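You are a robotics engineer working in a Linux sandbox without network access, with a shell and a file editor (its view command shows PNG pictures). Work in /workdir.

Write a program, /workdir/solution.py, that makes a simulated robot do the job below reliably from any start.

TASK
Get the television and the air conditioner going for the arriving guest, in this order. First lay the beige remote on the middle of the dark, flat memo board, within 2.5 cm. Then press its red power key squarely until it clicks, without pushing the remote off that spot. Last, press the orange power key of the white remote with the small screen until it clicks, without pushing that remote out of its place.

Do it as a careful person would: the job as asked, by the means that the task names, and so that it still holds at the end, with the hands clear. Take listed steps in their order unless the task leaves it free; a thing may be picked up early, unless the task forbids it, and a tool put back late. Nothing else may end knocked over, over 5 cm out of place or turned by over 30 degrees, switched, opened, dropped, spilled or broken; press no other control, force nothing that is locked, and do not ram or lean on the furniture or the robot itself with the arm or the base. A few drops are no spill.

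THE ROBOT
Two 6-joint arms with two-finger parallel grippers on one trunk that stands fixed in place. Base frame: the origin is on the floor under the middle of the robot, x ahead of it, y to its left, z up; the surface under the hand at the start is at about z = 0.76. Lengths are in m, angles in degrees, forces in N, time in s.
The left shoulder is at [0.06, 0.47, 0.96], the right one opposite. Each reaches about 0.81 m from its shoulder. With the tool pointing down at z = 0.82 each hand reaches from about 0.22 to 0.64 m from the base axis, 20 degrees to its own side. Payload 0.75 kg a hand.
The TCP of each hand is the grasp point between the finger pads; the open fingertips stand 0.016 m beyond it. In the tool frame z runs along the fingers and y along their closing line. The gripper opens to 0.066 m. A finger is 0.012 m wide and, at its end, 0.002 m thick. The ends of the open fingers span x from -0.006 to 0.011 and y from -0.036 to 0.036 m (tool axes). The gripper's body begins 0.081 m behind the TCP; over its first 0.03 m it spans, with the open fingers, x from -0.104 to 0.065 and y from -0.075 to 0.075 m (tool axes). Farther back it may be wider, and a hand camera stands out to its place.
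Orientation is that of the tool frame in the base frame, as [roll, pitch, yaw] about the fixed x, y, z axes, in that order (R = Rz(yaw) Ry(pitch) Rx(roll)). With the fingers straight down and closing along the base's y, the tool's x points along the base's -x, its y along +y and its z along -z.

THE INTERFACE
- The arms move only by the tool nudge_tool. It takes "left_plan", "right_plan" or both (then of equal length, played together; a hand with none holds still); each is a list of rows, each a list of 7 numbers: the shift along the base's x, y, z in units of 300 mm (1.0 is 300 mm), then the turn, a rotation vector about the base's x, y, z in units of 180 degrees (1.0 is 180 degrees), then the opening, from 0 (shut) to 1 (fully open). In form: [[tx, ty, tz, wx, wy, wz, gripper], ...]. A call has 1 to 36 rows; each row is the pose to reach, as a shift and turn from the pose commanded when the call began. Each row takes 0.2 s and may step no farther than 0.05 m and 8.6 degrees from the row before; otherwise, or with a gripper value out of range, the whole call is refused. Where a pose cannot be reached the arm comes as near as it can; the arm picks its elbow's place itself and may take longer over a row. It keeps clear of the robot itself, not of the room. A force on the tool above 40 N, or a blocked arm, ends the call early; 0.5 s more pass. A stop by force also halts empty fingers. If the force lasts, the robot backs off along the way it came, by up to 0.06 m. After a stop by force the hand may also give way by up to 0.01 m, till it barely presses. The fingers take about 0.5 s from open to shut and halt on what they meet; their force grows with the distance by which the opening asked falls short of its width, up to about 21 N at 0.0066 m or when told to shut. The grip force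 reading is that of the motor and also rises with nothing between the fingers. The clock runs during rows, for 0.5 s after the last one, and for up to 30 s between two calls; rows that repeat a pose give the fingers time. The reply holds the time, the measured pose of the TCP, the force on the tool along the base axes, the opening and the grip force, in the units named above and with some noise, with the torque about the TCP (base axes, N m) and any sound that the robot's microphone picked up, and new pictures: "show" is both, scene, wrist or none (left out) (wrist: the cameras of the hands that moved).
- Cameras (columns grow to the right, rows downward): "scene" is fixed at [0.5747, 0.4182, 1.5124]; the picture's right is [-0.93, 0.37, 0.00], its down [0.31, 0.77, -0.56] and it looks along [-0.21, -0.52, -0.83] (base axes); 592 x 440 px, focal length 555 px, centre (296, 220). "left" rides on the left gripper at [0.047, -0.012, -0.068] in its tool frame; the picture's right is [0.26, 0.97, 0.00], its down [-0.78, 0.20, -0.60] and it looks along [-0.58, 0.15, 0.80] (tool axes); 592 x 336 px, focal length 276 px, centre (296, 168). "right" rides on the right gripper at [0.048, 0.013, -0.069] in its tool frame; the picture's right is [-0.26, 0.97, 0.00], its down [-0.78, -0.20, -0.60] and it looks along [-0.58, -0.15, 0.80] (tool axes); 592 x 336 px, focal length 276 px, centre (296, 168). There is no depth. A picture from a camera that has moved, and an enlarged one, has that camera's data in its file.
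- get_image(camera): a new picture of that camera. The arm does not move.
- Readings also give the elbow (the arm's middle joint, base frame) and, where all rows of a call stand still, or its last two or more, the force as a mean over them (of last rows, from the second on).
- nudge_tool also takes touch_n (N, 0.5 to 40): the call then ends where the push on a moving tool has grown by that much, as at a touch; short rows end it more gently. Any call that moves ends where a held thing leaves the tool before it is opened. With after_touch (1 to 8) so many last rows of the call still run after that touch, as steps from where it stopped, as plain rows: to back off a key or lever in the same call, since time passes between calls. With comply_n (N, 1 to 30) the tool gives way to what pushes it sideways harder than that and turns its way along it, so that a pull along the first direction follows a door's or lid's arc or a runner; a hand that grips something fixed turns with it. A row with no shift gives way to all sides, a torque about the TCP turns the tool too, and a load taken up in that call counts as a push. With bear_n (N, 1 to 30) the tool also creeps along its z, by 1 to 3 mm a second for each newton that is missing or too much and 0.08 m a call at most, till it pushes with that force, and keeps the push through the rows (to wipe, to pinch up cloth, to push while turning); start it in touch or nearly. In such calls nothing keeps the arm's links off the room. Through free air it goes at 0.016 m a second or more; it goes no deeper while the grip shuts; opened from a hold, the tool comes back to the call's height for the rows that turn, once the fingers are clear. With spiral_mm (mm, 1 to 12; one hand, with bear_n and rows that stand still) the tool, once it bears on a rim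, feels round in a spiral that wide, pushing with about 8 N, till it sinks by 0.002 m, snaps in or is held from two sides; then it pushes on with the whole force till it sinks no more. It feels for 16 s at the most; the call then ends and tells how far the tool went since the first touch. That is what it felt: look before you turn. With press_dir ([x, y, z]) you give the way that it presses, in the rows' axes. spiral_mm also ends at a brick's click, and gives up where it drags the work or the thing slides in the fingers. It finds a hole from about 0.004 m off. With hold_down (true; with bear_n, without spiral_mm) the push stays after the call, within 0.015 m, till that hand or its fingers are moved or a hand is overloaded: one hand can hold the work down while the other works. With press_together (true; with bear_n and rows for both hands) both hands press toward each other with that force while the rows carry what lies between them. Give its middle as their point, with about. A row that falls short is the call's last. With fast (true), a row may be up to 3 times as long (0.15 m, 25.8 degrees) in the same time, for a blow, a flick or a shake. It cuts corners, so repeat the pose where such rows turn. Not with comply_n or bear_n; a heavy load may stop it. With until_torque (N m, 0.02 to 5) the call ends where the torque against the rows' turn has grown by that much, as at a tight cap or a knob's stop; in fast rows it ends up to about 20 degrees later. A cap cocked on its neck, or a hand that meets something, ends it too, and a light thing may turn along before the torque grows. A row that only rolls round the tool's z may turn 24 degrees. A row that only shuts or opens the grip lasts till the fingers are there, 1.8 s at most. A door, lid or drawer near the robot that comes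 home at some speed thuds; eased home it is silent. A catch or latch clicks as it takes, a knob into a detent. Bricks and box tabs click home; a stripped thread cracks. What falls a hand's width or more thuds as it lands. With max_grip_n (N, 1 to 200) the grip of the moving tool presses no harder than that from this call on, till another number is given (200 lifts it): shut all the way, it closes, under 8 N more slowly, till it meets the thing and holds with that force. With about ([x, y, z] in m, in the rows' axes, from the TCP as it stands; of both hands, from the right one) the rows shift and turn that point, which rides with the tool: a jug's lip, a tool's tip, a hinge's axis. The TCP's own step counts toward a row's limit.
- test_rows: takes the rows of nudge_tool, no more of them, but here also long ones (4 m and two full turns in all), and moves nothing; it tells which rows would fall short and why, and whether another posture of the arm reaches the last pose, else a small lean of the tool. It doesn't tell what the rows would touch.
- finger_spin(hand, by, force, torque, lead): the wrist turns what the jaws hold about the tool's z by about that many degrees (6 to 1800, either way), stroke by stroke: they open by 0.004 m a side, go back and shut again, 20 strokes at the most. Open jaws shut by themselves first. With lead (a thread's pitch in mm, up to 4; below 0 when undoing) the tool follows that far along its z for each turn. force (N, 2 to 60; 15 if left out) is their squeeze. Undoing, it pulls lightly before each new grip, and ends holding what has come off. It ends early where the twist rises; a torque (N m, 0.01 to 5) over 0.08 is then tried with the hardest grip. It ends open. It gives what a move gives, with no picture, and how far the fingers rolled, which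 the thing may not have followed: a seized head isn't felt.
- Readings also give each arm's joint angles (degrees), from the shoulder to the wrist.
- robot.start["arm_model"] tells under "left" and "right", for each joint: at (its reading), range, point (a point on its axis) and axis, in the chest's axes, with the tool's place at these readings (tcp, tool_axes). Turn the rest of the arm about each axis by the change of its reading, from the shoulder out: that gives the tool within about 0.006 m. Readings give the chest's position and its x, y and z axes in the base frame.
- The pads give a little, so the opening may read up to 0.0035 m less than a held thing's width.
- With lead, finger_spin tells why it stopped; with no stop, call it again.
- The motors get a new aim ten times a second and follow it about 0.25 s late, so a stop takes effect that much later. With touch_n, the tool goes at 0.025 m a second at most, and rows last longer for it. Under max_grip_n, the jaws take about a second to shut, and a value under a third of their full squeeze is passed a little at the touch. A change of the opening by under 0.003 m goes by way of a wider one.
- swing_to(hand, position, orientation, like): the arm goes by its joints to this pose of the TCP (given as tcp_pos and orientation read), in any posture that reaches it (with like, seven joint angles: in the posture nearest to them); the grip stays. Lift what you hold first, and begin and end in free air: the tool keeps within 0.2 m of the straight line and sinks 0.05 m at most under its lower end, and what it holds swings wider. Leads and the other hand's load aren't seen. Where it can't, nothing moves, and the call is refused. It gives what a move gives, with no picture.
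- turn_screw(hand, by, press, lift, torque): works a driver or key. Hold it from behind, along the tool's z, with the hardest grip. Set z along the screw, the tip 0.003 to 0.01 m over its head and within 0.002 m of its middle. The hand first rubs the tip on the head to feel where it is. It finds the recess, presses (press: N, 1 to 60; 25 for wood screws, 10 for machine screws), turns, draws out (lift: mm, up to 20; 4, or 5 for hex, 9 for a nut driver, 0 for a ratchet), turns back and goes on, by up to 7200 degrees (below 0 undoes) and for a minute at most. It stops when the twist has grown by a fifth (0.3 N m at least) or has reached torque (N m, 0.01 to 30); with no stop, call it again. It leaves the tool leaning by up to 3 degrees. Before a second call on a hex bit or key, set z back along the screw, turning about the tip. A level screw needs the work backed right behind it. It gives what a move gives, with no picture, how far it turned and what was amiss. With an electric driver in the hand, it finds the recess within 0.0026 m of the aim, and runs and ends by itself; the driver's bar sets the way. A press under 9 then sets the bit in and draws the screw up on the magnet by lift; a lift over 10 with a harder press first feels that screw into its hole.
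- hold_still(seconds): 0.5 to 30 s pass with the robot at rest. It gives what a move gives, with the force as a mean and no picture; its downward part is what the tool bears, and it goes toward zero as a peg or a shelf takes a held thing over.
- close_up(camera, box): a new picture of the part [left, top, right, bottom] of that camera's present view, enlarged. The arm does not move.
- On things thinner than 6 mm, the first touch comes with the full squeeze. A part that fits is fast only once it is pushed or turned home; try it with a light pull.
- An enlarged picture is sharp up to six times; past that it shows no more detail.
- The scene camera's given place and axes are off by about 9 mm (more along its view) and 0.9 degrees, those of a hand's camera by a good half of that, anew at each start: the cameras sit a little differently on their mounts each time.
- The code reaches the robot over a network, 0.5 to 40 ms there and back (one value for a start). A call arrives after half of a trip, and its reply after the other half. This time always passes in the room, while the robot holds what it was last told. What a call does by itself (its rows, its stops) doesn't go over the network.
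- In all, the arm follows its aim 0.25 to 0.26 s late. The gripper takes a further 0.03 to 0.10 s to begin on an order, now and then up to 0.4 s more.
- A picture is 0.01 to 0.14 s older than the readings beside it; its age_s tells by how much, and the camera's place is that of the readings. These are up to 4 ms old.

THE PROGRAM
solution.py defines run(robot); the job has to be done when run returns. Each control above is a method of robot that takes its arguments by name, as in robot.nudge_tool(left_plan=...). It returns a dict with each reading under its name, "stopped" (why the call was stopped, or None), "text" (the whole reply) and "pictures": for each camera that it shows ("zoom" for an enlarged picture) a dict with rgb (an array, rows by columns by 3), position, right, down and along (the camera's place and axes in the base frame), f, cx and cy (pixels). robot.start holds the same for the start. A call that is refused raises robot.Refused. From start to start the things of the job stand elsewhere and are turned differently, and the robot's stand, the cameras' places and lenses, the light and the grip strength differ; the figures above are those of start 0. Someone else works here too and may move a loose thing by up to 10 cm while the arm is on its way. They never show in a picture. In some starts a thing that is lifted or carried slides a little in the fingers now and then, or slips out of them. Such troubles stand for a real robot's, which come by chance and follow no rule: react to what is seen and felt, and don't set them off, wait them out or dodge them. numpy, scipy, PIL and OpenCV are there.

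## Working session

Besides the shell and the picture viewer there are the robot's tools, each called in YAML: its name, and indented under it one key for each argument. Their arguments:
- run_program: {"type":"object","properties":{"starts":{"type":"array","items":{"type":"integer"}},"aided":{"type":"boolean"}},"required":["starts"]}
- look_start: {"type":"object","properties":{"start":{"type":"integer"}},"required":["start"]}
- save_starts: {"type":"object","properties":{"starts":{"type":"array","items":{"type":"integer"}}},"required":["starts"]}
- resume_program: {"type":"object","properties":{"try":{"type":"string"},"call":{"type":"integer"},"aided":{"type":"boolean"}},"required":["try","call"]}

Start 0 reads:
clock: 0.0
left_tcp_pos: [0.3223, 0.1478, 1.0079]
left_orientation: [179.4, -0.4, 180.0]
left_wrist_force: [-0.4, 0.0, -0.7]
left_wrist_torque: [-0.04, -0.06, -0.02]
left_gripper_width: 0.0661
left_gripper_force: 0.0
left_joint angles: [50.9, 11.9, 0.0, 84.5, 0.0, 84.4, 50.8]
left_elbow: [0.135, 0.3773, 1.2392]
right_tcp_pos: [0.4226, -0.2404, 0.9623]
right_orientation: [-179.6, -0.4, -179.9]
right_wrist_force: [-0.9, -1.2, 0.3]
right_wrist_torque: [0.02, -0.04, -0.02]
right_gripper_width: 0.066
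right_gripper_force: 0.1
right_joint angles: [32.4, 15.9, 0.0, 87.6, -0.1, 77.1, 32.3]
right_elbow: [0.1767, -0.3957, 1.2308]
chest position: [0.0001, 0.0, 0.96]
chest axes: [[1.0, 0.0, 0.0], [0.0, 1.0, 0.0], [0.0, 0.0, 1.0]]
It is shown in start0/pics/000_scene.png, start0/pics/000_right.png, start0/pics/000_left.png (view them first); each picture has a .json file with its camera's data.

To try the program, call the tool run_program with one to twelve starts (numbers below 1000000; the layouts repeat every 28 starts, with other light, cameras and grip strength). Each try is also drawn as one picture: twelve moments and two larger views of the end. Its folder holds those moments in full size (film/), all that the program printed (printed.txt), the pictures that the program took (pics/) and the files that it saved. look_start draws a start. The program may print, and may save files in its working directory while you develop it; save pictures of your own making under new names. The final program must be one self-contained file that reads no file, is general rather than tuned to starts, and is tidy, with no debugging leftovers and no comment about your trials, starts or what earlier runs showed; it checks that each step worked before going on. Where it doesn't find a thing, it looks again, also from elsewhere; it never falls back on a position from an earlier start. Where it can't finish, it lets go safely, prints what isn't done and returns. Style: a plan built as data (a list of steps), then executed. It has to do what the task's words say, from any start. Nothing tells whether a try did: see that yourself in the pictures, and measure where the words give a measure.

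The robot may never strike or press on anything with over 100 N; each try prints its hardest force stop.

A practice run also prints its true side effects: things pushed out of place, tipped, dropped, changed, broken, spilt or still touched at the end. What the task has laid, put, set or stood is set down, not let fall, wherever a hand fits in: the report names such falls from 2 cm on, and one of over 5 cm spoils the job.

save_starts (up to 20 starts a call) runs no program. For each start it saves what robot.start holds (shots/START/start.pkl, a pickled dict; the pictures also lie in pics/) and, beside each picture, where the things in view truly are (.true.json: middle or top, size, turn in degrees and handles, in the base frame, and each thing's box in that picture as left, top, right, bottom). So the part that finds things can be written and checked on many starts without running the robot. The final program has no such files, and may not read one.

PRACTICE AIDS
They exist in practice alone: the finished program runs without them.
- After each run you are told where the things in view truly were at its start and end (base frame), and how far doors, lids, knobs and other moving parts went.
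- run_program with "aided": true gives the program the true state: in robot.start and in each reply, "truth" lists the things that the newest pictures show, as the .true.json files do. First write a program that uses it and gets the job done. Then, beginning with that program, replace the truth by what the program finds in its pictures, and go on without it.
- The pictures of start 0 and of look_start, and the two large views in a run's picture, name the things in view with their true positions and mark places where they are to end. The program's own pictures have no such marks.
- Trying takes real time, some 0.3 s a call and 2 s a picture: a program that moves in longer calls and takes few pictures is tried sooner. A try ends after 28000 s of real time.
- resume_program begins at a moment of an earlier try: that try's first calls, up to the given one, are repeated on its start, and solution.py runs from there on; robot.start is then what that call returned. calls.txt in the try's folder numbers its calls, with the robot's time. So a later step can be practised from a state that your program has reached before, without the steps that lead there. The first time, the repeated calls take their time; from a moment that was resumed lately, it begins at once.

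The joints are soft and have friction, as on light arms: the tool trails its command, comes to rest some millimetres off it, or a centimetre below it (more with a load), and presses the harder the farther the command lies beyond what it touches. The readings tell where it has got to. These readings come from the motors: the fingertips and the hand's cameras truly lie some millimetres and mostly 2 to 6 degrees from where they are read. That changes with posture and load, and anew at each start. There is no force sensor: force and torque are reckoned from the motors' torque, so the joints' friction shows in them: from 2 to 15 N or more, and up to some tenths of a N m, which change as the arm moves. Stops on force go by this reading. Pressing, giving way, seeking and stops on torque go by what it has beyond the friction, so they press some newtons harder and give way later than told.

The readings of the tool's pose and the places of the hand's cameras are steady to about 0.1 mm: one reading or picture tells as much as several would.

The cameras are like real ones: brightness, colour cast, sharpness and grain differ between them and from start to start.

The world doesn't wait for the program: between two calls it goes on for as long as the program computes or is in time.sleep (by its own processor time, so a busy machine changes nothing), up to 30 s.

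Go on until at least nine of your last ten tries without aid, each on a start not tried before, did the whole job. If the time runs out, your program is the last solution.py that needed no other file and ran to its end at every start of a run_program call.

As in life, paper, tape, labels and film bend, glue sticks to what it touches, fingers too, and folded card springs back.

```bash
cd /workdir; ls -laR . | head -50; cat start0/pics/*.json; nproc; python3 -c "import sys, cv2, numpy, scipy; print(sys.version, cv2.__version__, numpy.__version__, scipy.__version__)"
```

```text
.:
total 16
drwxr-xr-x  4 agent agent 4096 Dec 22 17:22 .
drwxr-xr-x 22 root  root  4096 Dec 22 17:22 ..
drwxr-xr-x  2 agent agent 4096 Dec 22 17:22 pics
drwxr-xr-x  3 agent agent 4096 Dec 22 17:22 start0

./pics:
total 8
drwxr-xr-x 2 agent agent 4096 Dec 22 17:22 .
drwxr-xr-x 4 agent agent 4096 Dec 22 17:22 ..

./start0:
total 12
drwxr-xr-x 3 agent agent 4096 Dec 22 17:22 .
drwxr-xr-x 4 agent agent 4096 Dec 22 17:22 ..
drwxr-xr-x 2 agent agent 4096 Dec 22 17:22 pics

./start0/pics:
total 892
drwxr-xr-x 2 agent agent   4096 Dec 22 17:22 .
drwxr-xr-x 3 agent agent   4096 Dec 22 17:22 ..
-rw-r--r-- 1 agent agent    197 Jan  1  1970 000_left.json
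-rw-r--r-- 1 agent agent 268585 Jan  1  1970 000_left.png
-rw-r--r-- 1 agent agent    201 Jan  1  1970 000_right.json
-rw-r--r-- 1 agent agent 229030 Jan  1  1970 000_right.png
-rw-r--r-- 1 agent agent    198 Jan  1  1970 000_scene.json
-rw-r--r-- 1 agent agent 391460 Jan  1  1970 000_scene.png
{"position": [0.2753, 0.1344, 1.0756], "right": [-0.2547, 0.9669, 0.0137], "down": [0.7804, 0.1973, 0.5934], "along": [0.571, 0.1618, -0.8048], "f": 275.8, "cx": 296.0, "cy": 168.0, "age_s": 0.107}{"position": [0.3764, -0.2263, 1.0317], "right": [0.2549, 0.9669, -0.0083], "down": [0.7806, -0.2007, 0.5919], "along": [0.5708, -0.1574, -0.8059], "f": 275.8, "cx": 296.0, "cy": 168.0, "age_s": 0.111}{"position": [0.5747, 0.4182, 1.5124], "right": [-0.9273, 0.3744, 0.0], "down": [0.3101, 0.7681, -0.5602], "along": [-0.2097, -0.5194, -0.8284], "f": 555.2, "cx": 296.0, "cy": 220.0, "age_s": 0.128}2
3.13.15 (main, Aug  5 2026, 12:25:43) [GCC 15.3.0] 4.12.0 2.3.5 1.16.1
```

View /workdir/start0/pics/000_scene.png

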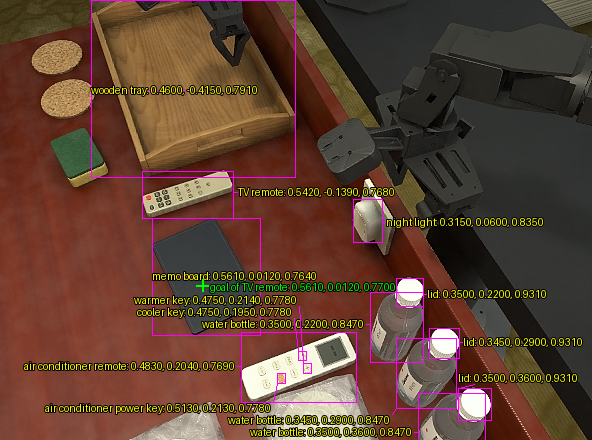

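View /workdir/start0/pics/000_right.png

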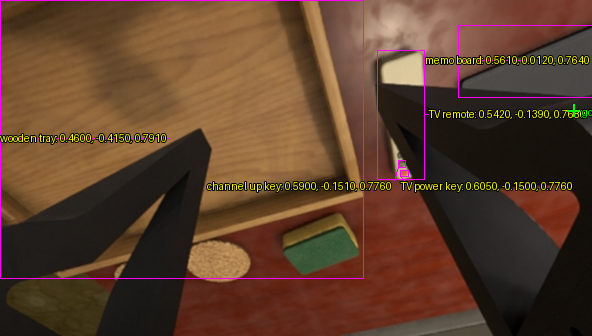

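View /workdir/start0/pics/000_left.png

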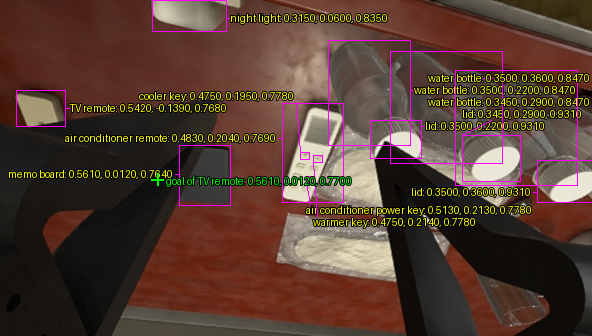

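save_starts:
  starts: [0,1,2,3,4,5,6,7,8,9,10,11,12,13]

```text
shots/0: start.pkl, pics/000_scene.true.json, pics/000_right.true.json, pics/000_left.true.json
shots/1: start.pkl, pics/000_scene.true.json, pics/000_right.true.json, pics/000_left.true.json
shots/2: start.pkl, pics/000_scene.true.json, pics/000_right.true.json, pics/000_left.true.json
shots/3: start.pkl, pics/000_scene.true.json, pics/000_right.true.json, pics/000_left.true.json
shots/4: start.pkl, pics/000_scene.true.json, pics/000_right.true.json, pics/000_left.true.json
shots/5: start.pkl, pics/000_scene.true.json, pics/000_right.true.json, pics/000_left.true.json
shots/6: start.pkl, pics/000_scene.true.json, pics/000_right.true.json, pics/000_left.true.json
shots/7: start.pkl, pics/000_scene.true.json, pics/000_right.true.json, pics/000_left.true.json
shots/8: start.pkl, pics/000_scene.true.json, pics/000_right.true.json, pics/000_left.true.json
shots/9: start.pkl, pics/000_scene.true.json, pics/000_right.true.json, pics/000_left.true.json
shots/10: start.pkl, pics/000_scene.true.json, pics/000_right.true.json, pics/000_left.true.json
shots/11: start.pkl, pics/000_scene.true.json, pics/000_right.true.json, pics/000_left.true.json
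shots/12: start.pkl, pics/000_scene.true.json, pics/000_right.true.json, pics/000_left.true.json
shots/13: start.pkl, pics/000_scene.true.json, pics/000_right.true.json, pics/000_left.true.json
```

```bash
cd /workdir; ls -R shots/0; cat shots/0/pics/000_scene.true.json; echo; python3 -c "
import pickle
d=pickle.load(open('shots/0/start.pkl','rb'))
for k,v in d.items():
    if k=='pictures':
        for c,p in v.items(): print(c,{a:(b if a!='rgb' else b.shape) for a,b in p.items()})
    else: print(k,repr(v))
"
```

```text
shots/0:
pics
start.pkl

shots/0/pics:
000_left.json
000_left.png
000_left.true.json
000_right.json
000_right.png
000_right.true.json
000_scene.json
000_scene.png
000_scene.true.json
{"time_s": 0.0, "things": [{"name": "TV remote", "centre": [0.542, -0.139, 0.768], "size": [0.038, 0.146, 0.016], "yaw": 90.0, "tilt": 0, "foot_top_z": [0.76, 0.776], "box": [142, 171, 233, 218]}, {"name": "memo board", "centre": [0.561, 0.012, 0.764], "size": [0.11, 0.172, 0.008], "yaw": -174.0, "tilt": 0, "foot_top_z": [0.76, 0.767], "box": [152, 218, 260, 335]}, {"name": "TV power key", "centre": [0.605, -0.15, 0.776], "handles": [[0.605, -0.15, 0.778]], "moves": "slides", "axis": [0.0, 0.0, -1.0], "now": -0.0, "shut_open": [0.0, 0.002]}, {"name": "air conditioner power key", "centre": [0.513, 0.213, 0.778], "handles": [[0.513, 0.213, 0.78]], "moves": "slides", "axis": [0.0, 0.0, -1.0], "now": -0.0, "shut_open": [0.0, 0.002], "box": [277, 373, 285, 383]}, {"name": "air conditioner remote", "centre": [0.483, 0.204, 0.769], "size": [0.043, 0.156, 0.018], "yaw": 89.0, "tilt": 0, "foot_top_z": [0.76, 0.778], "box": [241, 332, 356, 402]}, {"name": "lid", "centre": [0.35, 0.22, 0.931], "size": [0.03, 0.03, 0.015], "yaw": 70.0, "tilt": 0, "foot_top_z": [0.923, 0.938], "box":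 [396, 278, 423, 306]}, {"name": "lid", "centre": [0.345, 0.29, 0.931], "size": [0.03, 0.03, 0.015], "yaw": 85.0, "tilt": 0, "foot_top_z": [0.923, 0.938], "box": [429, 328, 459, 358]}, {"name": "water bottle", "centre": [0.35, 0.22, 0.847], "size": [0.056, 0.056, 0.175], "yaw": 70.0, "tilt": 0, "foot_top_z": [0.76, 0.935], "box": [370, 292, 423, 362]}, {"name": "night light", "centre": [0.315, 0.06, 0.835], "size": [0.046, 0.058, 0.024], "yaw": 90.0, "tilt": 90, "foot_top_z": [0.806, 0.864], "box": [353, 199, 382, 242]}, {"name": "water bottle", "centre": [0.345, 0.29, 0.847], "size": [0.056, 0.056, 0.175], "yaw": 85.0, "tilt": 0, "foot_top_z": [0.76, 0.935], "box": [396, 338, 456, 408]}, {"name": "lid", "centre": [0.35, 0.36, 0.931], "size": [0.03, 0.03, 0.015], "yaw": 100.0, "tilt": 0, "foot_top_z": [0.923, 0.938], "box": [458, 388, 491, 420]}, {"name": "wooden tray", "centre": [0.46, -0.415, 0.791], "size": [0.42, 0.28, 0.062], "yaw": 90.0, "tilt": 0, "foot_top_z": [0.76, 0.822], "handles": [[0.46, -0.619, 0.816], [0.46, -0.21, 0.816]], "box": [91, 0, 295, 177]}, {"name": "channel up key", "centre": [0.59, -0.151, 0.776], "handles": [[0.59, -0.151, 0.778]], "moves": "slides", "axis": [0.0, 0.0, -1.0], "now": -0.0, "shut_open": [0.0, 0.002]}, {"name": "water bottle", "centre": [0.35, 0.36, 0.847], "size": [0.056, 0.056, 0.175], "yaw": 100.0, "tilt": 0, "foot_top_z": [0.76, 0.935], "box": [418, 393, 485, 440]}, {"name": "cooler key", "centre": [0.475, 0.195, 0.778], "handles": [[0.475, 0.195, 0.78]], "moves": "slides", "axis": [0.0, 0.0, -1.0], "now": -0.0, "shut_open": [0.0, 0.002], "box": [298, 351, 306, 360]}, {"name": "warmer key", "centre": [0.475, 0.214, 0.778], "handles": [[0.475, 0.214, 0.78]], "moves": "slides", "axis": [0.0, 0.0, -1.0], "now": -0.0, "shut_open":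 [0.0, 0.002], "box": [303, 363, 311, 373]}]}
stopped None
text 'clock: 0.0\nleft_tcp_pos: [0.3223, 0.1478, 1.0079]\nleft_orientation: [179.4, -0.4, 180.0]\nleft_wrist_force: [-0.4, 0.0, -0.7]\nleft_wrist_torque: [-0.04, -0.06, -0.02]\nleft_gripper_width: 0.0661\nleft_gripper_force: 0.0\nleft_joint angles: [50.9, 11.9, 0.0, 84.5, 0.0, 84.4, 50.8]\nleft_elbow: [0.135, 0.3773, 1.2392]\nright_tcp_pos: [0.4226, -0.2404, 0.9623]\nright_orientation: [-179.6, -0.4, -179.9]\nright_wrist_force: [-0.9, -1.2, 0.3]\nright_wrist_torque: [0.02, -0.04, -0.02]\nright_gripper_width: 0.066\nright_gripper_force: 0.1\nright_joint angles: [32.4, 15.9, 0.0, 87.6, -0.1, 77.1, 32.3]\nright_elbow: [0.1767, -0.3957, 1.2308]\nchest position: [0.0001, 0.0, 0.96]\nchest axes: [[1.0, 0.0, 0.0], [0.0, 1.0, 0.0], [0.0, 0.0, 1.0]]'
clock 0.0
left_tcp_pos [0.3223, 0.1478, 1.0079]
left_orientation [179.4, -0.4, 180.0]
left_wrist_force [-0.4, 0.0, -0.7]
left_wrist_torque [-0.04, -0.06, -0.02]
left_gripper_width 0.0661
left_gripper_force 0.0
left_joint angles [50.9, 11.9, 0.0, 84.5, 0.0, 84.4, 50.8]
left_elbow [0.135, 0.3773, 1.2392]
right_tcp_pos [0.4226, -0.2404, 0.9623]
right_orientation [-179.6, -0.4, -179.9]
right_wrist_force [-0.9, -1.2, 0.3]
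right_wrist_torque [0.02, -0.04, -0.02]
right_gripper_width 0.066
right_gripper_force 0.1
right_joint angles [32.4, 15.9, 0.0, 87.6, -0.1, 77.1, 32.3]
right_elbow [0.1767, -0.3957, 1.2308]
chest position [0.0001, 0.0, 0.96]
chest axes [[1.0, 0.0, 0.0], [0.0, 1.0, 0.0], [0.0, 0.0, 1.0]]
scene {'position': array([0.5747, 0.4182, 1.5124]), 'right': array([-0.9273,  0.3744,  0.    ]), 'down': array([ 0.3101,  0.7681, -0.5602]), 'along': array([-0.2097, -0.5194, -0.8284]), 'f': 555.2, 'cx': 296.0, 'cy': 220.0, 'age_s': 0.128, 'rgb': (440, 592, 3)}
right {'position': array([ 0.3764, -0.2263,  1.0317]), 'right': array([ 0.2549,  0.9669, -0.0083]), 'down': array([ 0.7806, -0.2007,  0.5919]), 'along': array([ 0.5708, -0.1574, -0.8059]), 'f': 275.8, 'cx': 296.0, 'cy': 168.0, 'age_s': 0.111, 'rgb': (336, 592, 3)}
left {'position': array([0.2753, 0.1344, 1.0756]), 'right': array([-0.2547,  0.9669,  0.0137]), 'down': array([0.7804, 0.1973, 0.5934]), 'along': array([ 0.571 ,  0.1618, -0.8048]), 'f': 275.8, 'cx': 296.0, 'cy': 168.0, 'age_s': 0.107, 'rgb': (336, 592, 3)}
arm_model {'left': {'at': [50.9, 11.89, 0.0, 84.54, -0.05, 84.35, 50.82], 'range': [[-175.0, 175.0], [-104.0, 70.0], [0.0, 0.0], [2.0, 178.0], [-175.0, 175.0], [-105.0, 126.0], [-175.0, 175.0]], 'point': [[0.06, 0.47, -0.048], [0.06, 0.47, 0.0], [0.06, 0.47, 0.0], [0.1357, 0.3768, 0.2813], [0.2611, 0.2226, 0.2589], [0.3238, 0.1455, 0.2477], [0.3229, 0.1466, 0.1429]], 'axis': [[0.0, 0.0, -1.0], [0.776, 0.6307, 0.0], [0.0, 0.0, 0.0], [0.776, 0.6307, 0.0], [-0.6267, 0.7711, 0.1121], [0.7761, 0.6306, 0.0008], [0.0081, -0.0112, 0.9999]], 'slides': [False, False, False, False, False, False, False], 'tcp': [0.3222, 0.1477, 0.0479], 'tool_axes': [[-1.0, 0.0007, 0.0073], [0.0008, 0.9999, 0.0112], [-0.0073, 0.0112, -0.9999]]}, 'right':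 {'at': [32.39, 15.93, 0.0, 87.59, -0.13, 77.11, 32.27], 'range': [[-175.0, 175.0], [-104.0, 70.0], [0.0, 0.0], [2.0, 178.0], [-175.0, 175.0], [-105.0, 126.0], [-175.0, 175.0]], 'point': [[0.06, -0.47, -0.0481], [0.06, -0.47, 0.0], [0.06, -0.47, 0.0], [0.1779, -0.3952, 0.2721], [0.3421, -0.2911, 0.2254], [0.4242, -0.239, 0.202], [0.4234, -0.2398, 0.0973]], 'axis': [[0.0, 0.0, 1.0], [-0.5356, 0.8444, 0.0], [0.0, 0.0, 0.0], [-0.5356, 0.8444, 0.0], [0.8211, 0.5208, -0.2338], [-0.5361, 0.8442, -0.0022], [-0.0081, -0.0078, -0.9999]], 'slides': [False, False, False, False, False, False, False], 'tcp': [0.4227, -0.2405, 0.0023], 'tool_axes': [[-1.0, -0.0018, 0.0073], [-0.0018, 1.0, -0.0078], [-0.0073, -0.0078, -0.9999]]}}
```

```bash
cd /workdir; mkdir -p dev; cat > dev/mont.py <<'E'
import pickle,sys,numpy as np,cv2
def load(s): return pickle.load(open(f'/workdir/shots/{s}/start.pkl','rb'))
def mont(ims,cols):
    h=max(i.shape[0] for i in ims); w=max(i.shape[1] for i in ims)
    rows=(len(ims)+cols-1)//cols
    o=np.zeros((rows*h,cols*w,3),np.uint8)
    for k,i in enumerate(ims): o[k//cols*h:k//cols*h+i.shape[0],k%cols*w:k%cols*w+i.shape[1]]=i
    return o
if __name__=='__main__':
    cam=sys.argv[1]; out=sys.argv[2]; ims=[]
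    for s in sys.argv[3:]:
        im=load(s)['pictures'][cam]['rgb'][:,:,::-1].copy()
        cv2.putText(im,s,(5,25),0,0.9,(0,255,255),2); ims.append(im)
    cv2.imwrite(out,mont(ims,3))
E
python3 dev/mont.py scene dev/m1.png 0 1 2 3 4 5 6 7 8; python3 dev/mont.py scene dev/m2.png 9 10 11 12 13
```

```text
(no output)
```

View /workdir/dev/m1.png

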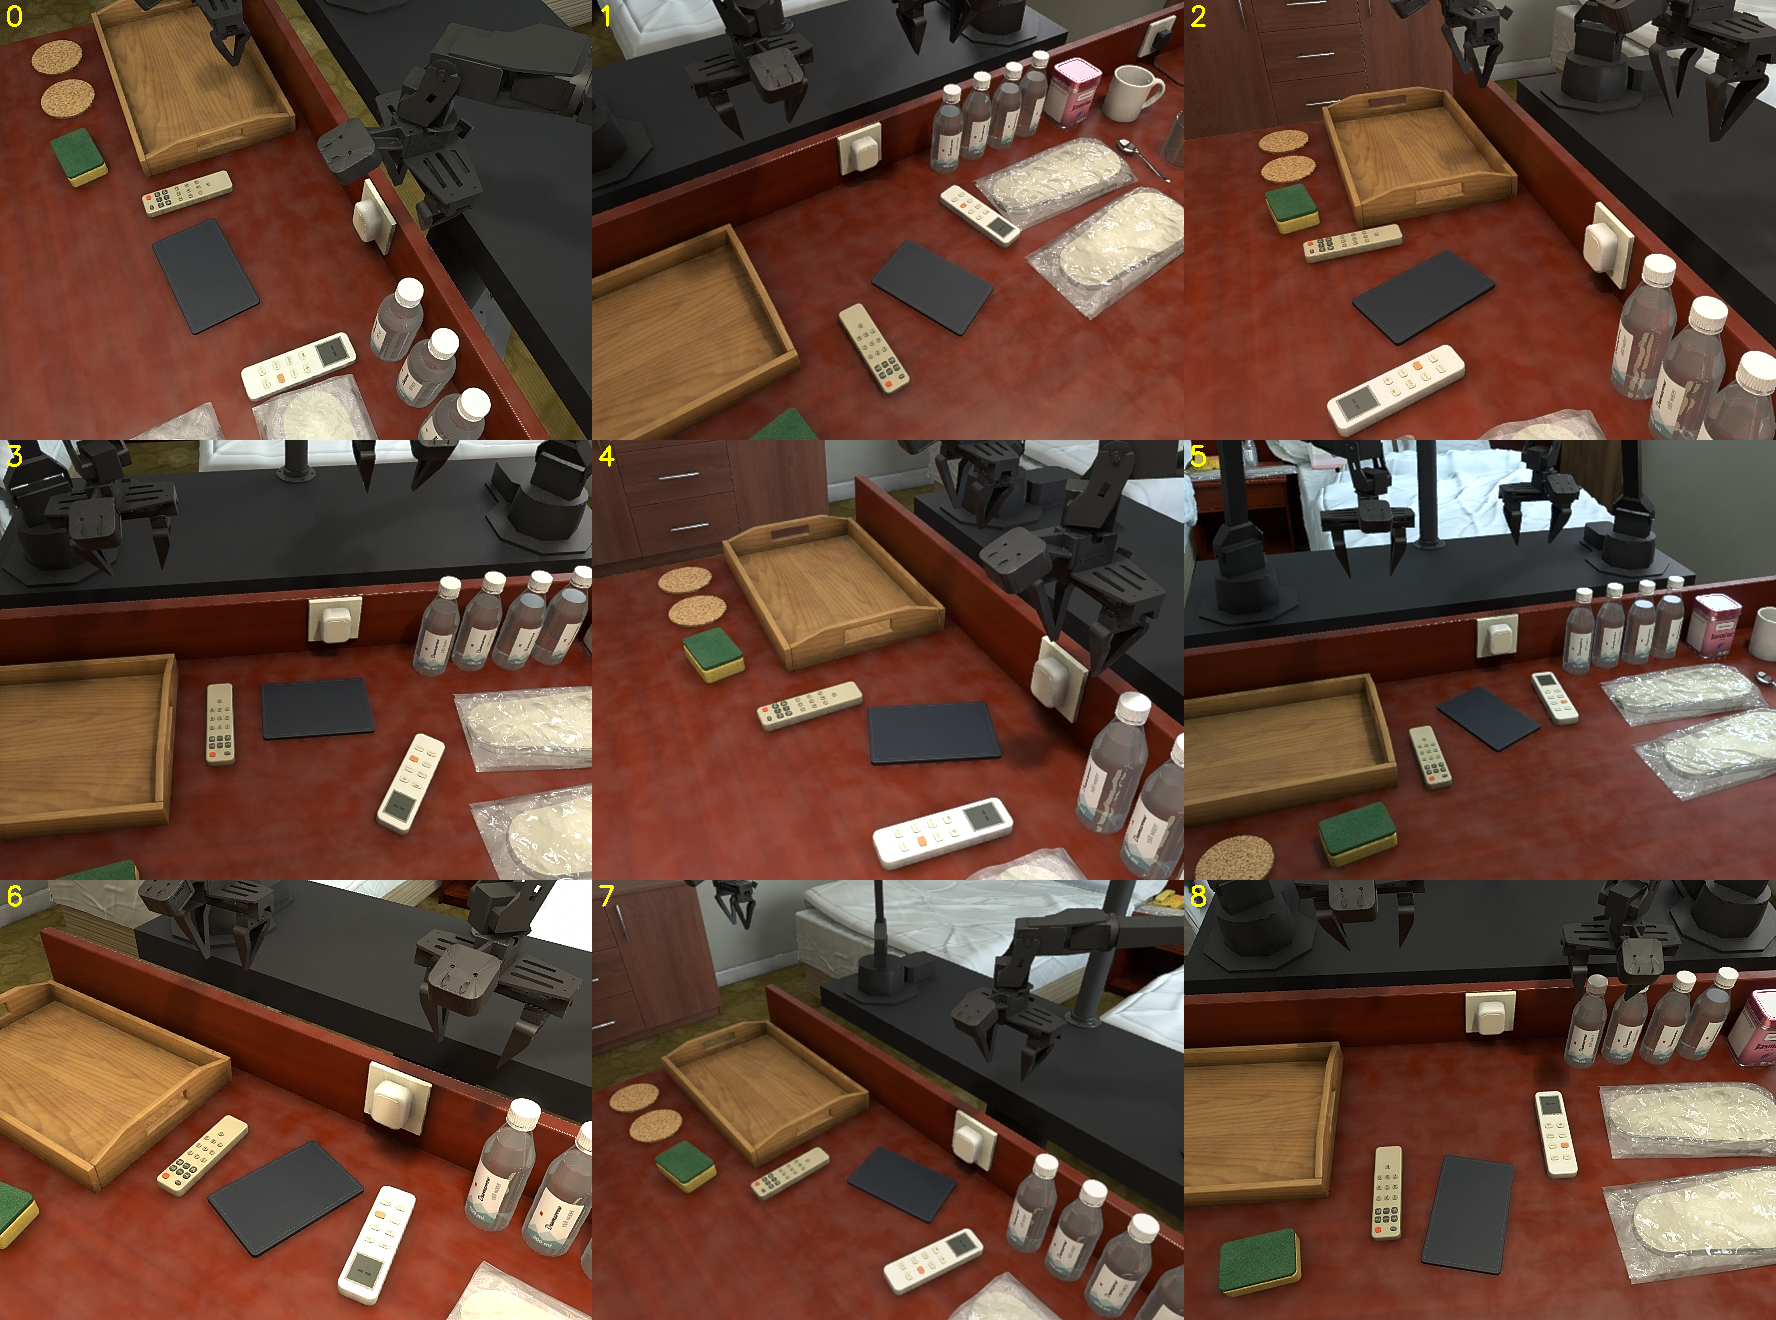

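View /workdir/dev/m2.png

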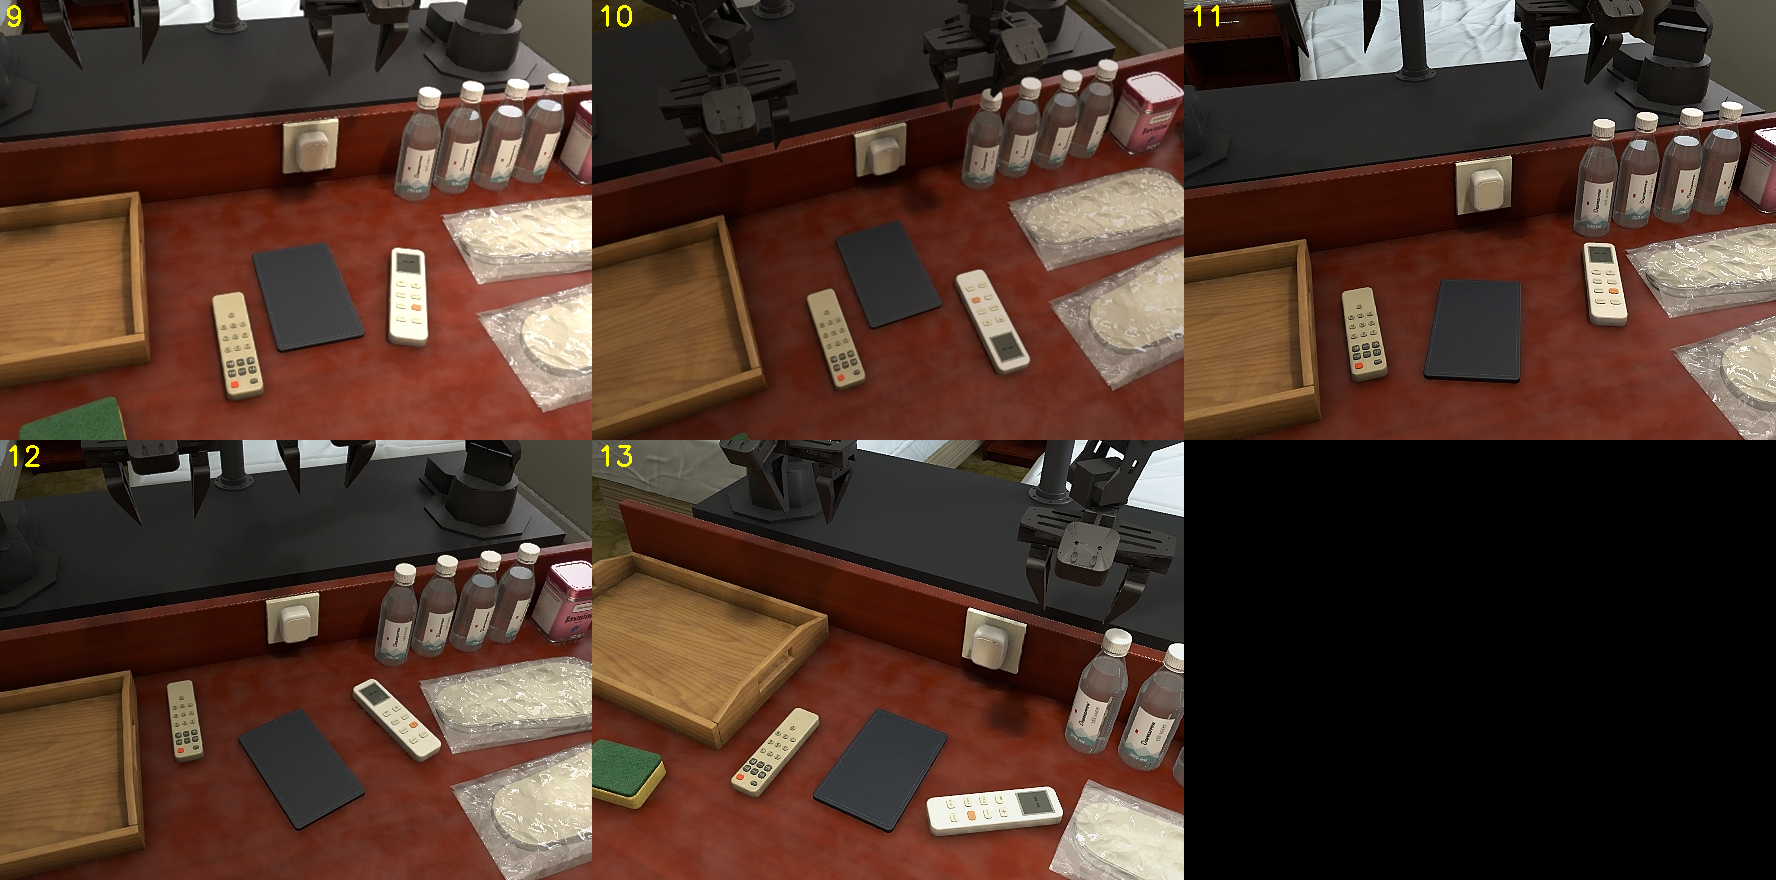

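```bash
cd /workdir; cat > dev/tab.py <<'E'
import json,glob,pickle,sys
for s in sys.argv[1:]:
    T={}
    for c in ['left','right','scene']:
        for t in json.load(open(f'shots/{s}/pics/000_{c}.true.json'))['things']: T[t['name']]=t
    d=pickle.load(open(f'shots/{s}/start.pkl','rb'))
    print('==',s,'L',d['left_tcp_pos'],d['left_orientation'],'R',d['right_tcp_pos'],d['right_orientation'],'chest',d['chest position'],'cam',d['pictures']['scene']['position'],d['pictures']['scene']['f'],d['pictures']['left']['f'],d['pictures']['right']['f'])
    for n in ['TV remote','TV power key','memo board','air conditioner remote','air conditioner power key','night light','wooden tray']:
        t=T.get(n)
        if t: print('   ',n,t['centre'],t.get('size'),t.get('yaw'),t.get('foot_top_z'))
    print('   ',sorted(T))
E
python3 dev/tab.py 0 1 2 3 4 5 6 7 8 9 10 11 12 13
```

```text
== 0 L [0.3223, 0.1478, 1.0079] [179.4, -0.4, 180.0] R [0.4226, -0.2404, 0.9623] [-179.6, -0.4, -179.9] chest [0.0001, 0.0, 0.96] cam [0.5747 0.4182 1.5124] 555.2 275.8 275.8
    TV remote [0.542, -0.139, 0.768] [0.038, 0.146, 0.016] 90.0 [0.76, 0.776]
    TV power key [0.605, -0.15, 0.776] None None None
    memo board [0.561, 0.012, 0.764] [0.11, 0.172, 0.008] -174.0 [0.76, 0.767]
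    air conditioner remote [0.483, 0.204, 0.769] [0.043, 0.156, 0.018] 89.0 [0.76, 0.778]
    air conditioner power key [0.513, 0.213, 0.778] None None None
    night light [0.315, 0.06, 0.835] [0.046, 0.058, 0.024] 90.0 [0.806, 0.864]
    wooden tray [0.46, -0.415, 0.791] [0.42, 0.28, 0.062] 90.0 [0.76, 0.822]
    ['TV power key', 'TV remote', 'air conditioner power key', 'air conditioner remote', 'channel up key', 'cooler key', 'lid', 'memo board', 'night light', 'warmer key', 'water bottle', 'wooden tray']
== 1 L [0.3457, 0.0798, 1.04] [179.4, -0.5, -180.0] R [0.384, -0.2269, 1.0272] [-179.6, -0.5, -179.9] chest [-0.0001, -0.0, 0.96] cam [ 0.9304 -0.3651  1.4392] 503.9 275.8 275.8
    TV remote [0.627, -0.203, 0.768] [0.038, 0.146, 0.016] 90.0 [0.76, 0.776]
    TV power key [0.69, -0.214, 0.776] None None None
    memo board [0.578, -0.064, 0.764] [0.11, 0.172, 0.008] -66.0 [0.76, 0.767]
    air conditioner remote [0.5, 0.09, 0.769] [0.043, 0.156, 0.018] -78.0 [0.76, 0.778]
    air conditioner power key [0.473, 0.075, 0.778] None None None
    night light [0.315, -0.04, 0.835] [0.046, 0.058, 0.024] 90.0 [0.806, 0.864]
    ['TV power key', 'TV remote', 'air conditioner power key', 'air conditioner remote', 'display light key', 'lid', 'memo board', 'mode key', 'night light', 'sleep key', 'water bottle']
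== 2 L [0.2761, 0.0887, 1.0534] [179.3, -0.4, 179.9] R [0.3953, -0.2701, 0.993] [-179.7, -0.4, -179.9] chest [0.0, -0.0001, 0.96] cam [0.6685 0.5311 1.2951] 575.8 275.8 275.8
    TV remote [0.614, -0.207, 0.768] [0.038, 0.146, 0.016] 90.0 [0.76, 0.776]
    memo board [0.54, -0.062, 0.764] [0.11, 0.172, 0.008] 112.0 [0.76, 0.767]
    air conditioner remote [0.612, 0.091, 0.769] [0.043, 0.156, 0.018] -76.0 [0.76, 0.778]
    air conditioner power key [0.585, 0.075, 0.778] None None None
    night light [0.315, 0.01, 0.835] [0.046, 0.058, 0.024] 90.0 [0.806, 0.864]
    wooden tray [0.46, -0.465, 0.791] [0.42, 0.28, 0.062] 90.0 [0.76, 0.822]
    ['TV remote', 'air conditioner power key', 'air conditioner remote', 'channel down key', 'last channel key', 'lid', 'memo board', 'night light', 'volume down key', 'water bottle', 'wooden tray']
== 3 L [0.2785, 0.0811, 1.0587] [179.4, -0.4, 180.0] R [0.3501, -0.2786, 1.0027] [-179.6, -0.4, -179.9] chest [-0.0, 0.0003, 0.9601] cam [ 0.9451 -0.1212  1.4136] 535.3 275.8 275.8
    TV remote [0.442, -0.185, 0.768] [0.038, 0.146, 0.016] 90.0 [0.76, 0.776]
    TV power key [0.505, -0.196, 0.776] None None None
    memo board [0.424, -0.035, 0.764] [0.11, 0.172, 0.008] 179.0 [0.76, 0.767]
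    air conditioner remote [0.573, 0.081, 0.769] [0.043, 0.156, 0.018] -125.0 [0.76, 0.778]
    air conditioner power key [0.543, 0.091, 0.778] None None None
    night light [0.315, 0.01, 0.835] [0.046, 0.058, 0.024] 90.0 [0.806, 0.864]
    ['TV power key', 'TV remote', 'TV remote key 0', 'TV remote key 3', 'TV remote key 5', 'TV remote key 6', 'TV remote key 7', 'TV remote key 8', 'TV remote key 9', 'air conditioner power key', 'air conditioner remote', 'lid', 'memo board', 'night light', 'water bottle']
== 4 L [0.3863, 0.1594, 0.9775] [179.5, -0.4, 179.9] R [0.3236, -0.1429, 1.0017] [-179.6, -0.5, 180.0] chest [-0.0, -0.0001, 0.96] cam [0.7719 0.5511 1.3362] 604.4 275.8 275.8
    TV remote [0.595, -0.106, 0.768] [0.038, 0.146, 0.016] 90.0 [0.76, 0.776]
    memo board [0.462, 0.011, 0.764] [0.11, 0.172, 0.008] -111.0 [0.76, 0.767]
    air conditioner remote [0.532, 0.168, 0.769] [0.043, 0.156, 0.018] 84.0 [0.76, 0.778]
    air conditioner power key [0.563, 0.174, 0.778] None None None
    night light [0.315, 0.06, 0.835] [0.046, 0.058, 0.024] 90.0 [0.806, 0.864]
    ['TV remote', 'air conditioner power key', 'air conditioner remote', 'cooler key', 'fan speed key', 'lid', 'memo board', 'mode key', 'night light', 'sleep key', 'swing key', 'warmer key', 'water bottle']
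== 5 L [0.3435, 0.088, 1.034] [179.3, -0.5, 180.0] R [0.394, -0.2405, 1.0265] [-179.6, -0.5, -179.9] chest [0.0, 0.0001, 0.9601] cam [ 1.3755 -0.358   1.4288] 604.4 275.8 275.8
    TV remote [0.6, -0.193, 0.768] [0.038, 0.146, 0.016] 90.0 [0.76, 0.776]
    memo board [0.516, -0.063, 0.764] [0.11, 0.172, 0.008] 114.0 [0.76, 0.767]
    air conditioner remote [0.499, 0.076, 0.769] [0.043, 0.156, 0.018] 85.0 [0.76, 0.778]
    air conditioner power key [0.53, 0.083, 0.778] None None None
    night light [0.365, 0.01, 0.835] [0.046, 0.058, 0.024] 90.0 [0.806, 0.864]
    ['TV remote', 'air conditioner power key', 'air conditioner remote', 'cooler key', 'fan speed key', 'lid', 'memo board', 'night light', 'swing key', 'warmer key', 'water bottle']
== 6 L [0.3899, 0.1513, 0.9825] [179.5, -0.5, -180.0] R [0.3607, -0.2118, 0.9693] [-179.6, -0.4, -179.9] chest [0.0001, 0.0001, 0.9599] cam [0.9076 0.2708 1.3382] 574.5 275.8 275.8
    TV remote [0.523, -0.131, 0.768] [0.038, 0.146, 0.016] 90.0 [0.76, 0.776]
    TV power key [0.586, -0.141, 0.776] None None None
    memo board [0.515, -0.003, 0.764] [0.11, 0.172, 0.008] -110.0 [0.76, 0.767]
    air conditioner remote [0.517, 0.129, 0.769] [0.043, 0.156, 0.018] -82.0 [0.76, 0.778]
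    air conditioner power key [0.489, 0.115, 0.778] None None None
    night light [0.365, 0.06, 0.835] [0.046, 0.058, 0.024] 90.0 [0.806, 0.864]
    ['TV power key', 'TV remote', 'TV remote key 0', 'air conditioner power key', 'air conditioner remote', 'display light key', 'fan speed key', 'lid', 'memo board', 'mode key', 'night light', 'sleep key', 'swing key', 'water bottle']
== 7 L [0.3286, 0.1302, 1.0024] [179.5, -0.6, 180.0] R [0.3324, -0.7102, 1.0193] [178.6, -1.6, -180.0] chest [-0.0, -0.0001, 0.96] cam [0.8727 0.4549 1.3981] 474.0 275.8 275.8
    TV remote [0.606, -0.095, 0.768] [0.038, 0.146, 0.016] 90.0 [0.76, 0.776]
    memo board [0.466, 0.052, 0.764] [0.11, 0.172, 0.008] 16.0 [0.76, 0.767]
    air conditioner remote [0.542, 0.205, 0.769] [0.043, 0.156, 0.018] 76.0 [0.76, 0.778]
    air conditioner power key [0.573, 0.207, 0.778] None None None
    night light [0.365, 0.11, 0.835] [0.046, 0.058, 0.024] 90.0 [0.806, 0.864]
    ['TV remote', 'air conditioner power key', 'air conditioner remote', 'cooler key', 'fan speed key', 'lid', 'memo board', 'mode key', 'night light', 'swing key', 'warmer key', 'water bottle']
== 8 L [0.4005, 0.1209, 0.9554] [179.4, -0.5, 180.0] R [0.3623, -0.2093, 1.0344] [-179.6, -0.3, -179.9] chest [0.0001, 0.0001, 0.96] cam [ 0.9724 -0.1268  1.4835] 511.5 275.8 275.8
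    TV remote [0.598, -0.217, 0.768] [0.038, 0.146, 0.016] 90.0 [0.76, 0.776]
    TV power key [0.661, -0.228, 0.776] None None None
    memo board [0.636, -0.098, 0.764] [0.11, 0.172, 0.008] 77.0 [0.76, 0.767]
    air conditioner remote [0.514, 0.046, 0.769] [0.043, 0.156, 0.018] 90.0 [0.76, 0.778]
    air conditioner power key [0.544, 0.055, 0.778] None None None
    night light [0.315, -0.04, 0.835] [0.046, 0.058, 0.024] 90.0 [0.806, 0.864]
    ['TV power key', 'TV remote', 'air conditioner power key', 'air conditioner remote', 'cooler key', 'lid', 'memo board', 'night light', 'swing key', 'warmer key', 'water bottle']
== 9 L [0.3382, 0.1058, 0.9865] [179.4, -0.4, 179.9] R [0.3675, -0.1999, 1.037] [-179.4, -0.5, -180.0] chest [0.0, -0.0, 0.9601] cam [ 1.0333 -0.1487  1.3297] 573.4 275.8 275.8
    TV remote [0.597, -0.104, 0.768] [0.038, 0.146, 0.016] 90.0 [0.76, 0.776]
    TV power key [0.66, -0.115, 0.776] None None None
    memo board [0.532, -0.004, 0.764] [0.11, 0.172, 0.008] 91.0 [0.76, 0.767]
    air conditioner remote [0.568, 0.125, 0.769] [0.043, 0.156, 0.018] 69.0 [0.76, 0.778]
    air conditioner power key [0.599, 0.123, 0.778] None None None
    night light [0.315, 0.06, 0.835] [0.046, 0.058, 0.024] 90.0 [0.806, 0.864]
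    ['TV power key', 'TV remote', 'air conditioner power key', 'air conditioner remote', 'cooler key', 'fan speed key', 'lid', 'memo board', 'night light', 'swing key', 'warmer key', 'water bottle']
== 10 L [0.3809, 0.1729, 0.9738] [179.4, -0.6, 179.9] R [0.3883, -0.1548, 0.9783] [-179.5, -0.4, -179.9] chest [-0.0002, -0.0001, 0.96] cam [ 0.9311 -0.1724  1.4334] 557.9 275.8 275.8
    TV remote [0.562, -0.103, 0.768] [0.038, 0.146, 0.016] 90.0 [0.76, 0.776]
    TV power key [0.625, -0.114, 0.776] None None None
    memo board [0.48, 0.002, 0.764] [0.11, 0.172, 0.008] 90.0 [0.76, 0.767]
    air conditioner remote [0.612, 0.107, 0.769] [0.043, 0.156, 0.018] -93.0 [0.76, 0.778]
    air conditioner power key [0.582, 0.099, 0.778] None None None
    night light [0.315, 0.06, 0.835] [0.046, 0.058, 0.024] 90.0 [0.806, 0.864]
    ['TV power key', 'TV remote', 'TV remote key 0', 'TV remote key 8', 'TV remote key 9', 'air conditioner power key', 'air conditioner remote', 'lid', 'memo board', 'night light', 'water bottle']
== 11 L [0.338, 0.1053, 1.0061] [179.5, -0.4, -179.9] R [0.3061, -0.1786, 1.0666] [-179.5, -0.3, -179.9] chest [0.0, 0.0001, 0.9601] cam [ 1.0249 -0.1953  1.2723] 578.5 275.8 275.8
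    TV remote [0.487, -0.198, 0.768] [0.038, 0.146, 0.016] 90.0 [0.76, 0.776]
    TV power key [0.55, -0.209, 0.776] None None None
    memo board [0.512, -0.061, 0.764] [0.11, 0.172, 0.008] 71.0 [0.76, 0.767]
    air conditioner remote [0.483, 0.125, 0.769] [0.043, 0.156, 0.018] 70.0 [0.76, 0.778]
    air conditioner power key [0.514, 0.123, 0.778] None None None
    night light [0.315, 0.01, 0.835] [0.046, 0.058, 0.024] 90.0 [0.806, 0.864]
    ['TV power key', 'TV remote', 'air conditioner power key', 'air conditioner remote', 'cooler key', 'fan speed key', 'lid', 'memo board', 'night light', 'warmer key', 'water bottle']
== 12 L [0.2862, 0.0492, 1.0575] [179.3, -0.3, 180.0] R [0.3148, -0.1616, 1.0567] [-179.5, -0.4, -179.9] chest [0.0001, 0.0001, 0.96] cam [ 0.9471 -0.1475  1.3835] 528.8 275.8 275.8
    TV remote [0.409, -0.186, 0.768] [0.038, 0.146, 0.016] 90.0 [0.76, 0.776]
    memo board [0.527, -0.039, 0.764] [0.11, 0.172, 0.008] -74.0 [0.76, 0.767]
    air conditioner remote [0.487, 0.12, 0.769] [0.043, 0.156, 0.018] 109.0 [0.76, 0.778]
    air conditioner power key [0.512, 0.139, 0.778] None None None
    night light [0.315, 0.01, 0.835] [0.046, 0.058, 0.024] 90.0 [0.806, 0.864]
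    ['TV remote', 'TV remote key 0', 'TV remote key 4', 'TV remote key 5', 'TV remote key 7', 'TV remote key 8', 'TV remote key 9', 'air conditioner power key', 'air conditioner remote', 'lid', 'memo board', 'night light', 'water bottle']
== 13 L [0.3818, 0.1706, 0.9806] [179.5, -0.5, 179.9] R [0.3685, -0.1985, 1.0102] [-179.5, -0.5, 180.0] chest [0.0002, 0.0001, 0.9602] cam [0.9756 0.2363 1.3753] 604.4 275.8 275.8
    TV remote [0.566, -0.132, 0.768] [0.038, 0.146, 0.016] 90.0 [0.76, 0.776]
    TV power key [0.629, -0.143, 0.776] None None None
    memo board [0.52, 0.0, 0.764] [0.11, 0.172, 0.008] 90.0 [0.76, 0.767]
    air conditioner remote [0.525, 0.151, 0.769] [0.043, 0.156, 0.018] 35.0 [0.76, 0.778]
    air conditioner power key [0.55, 0.132, 0.778] None None None
    night light [0.315, 0.06, 0.835] [0.046, 0.058, 0.024] 90.0 [0.806, 0.864]
    ['TV power key', 'TV remote', 'air conditioner power key', 'air conditioner remote', 'cooler key', 'fan speed key', 'lid', 'memo board', 'mode key', 'night light', 'swing key', 'warmer key', 'water bottle']
```

```bash
cd /workdir; python3 dev/mont.py left dev/m1.png 0 1 2 3 4 5 6 7 8 9 10 11; python3 dev/mont.py right dev/m2.png 0 1 2 3 4 5 6 7 8 9 10 11
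```

```text
(no output)
```

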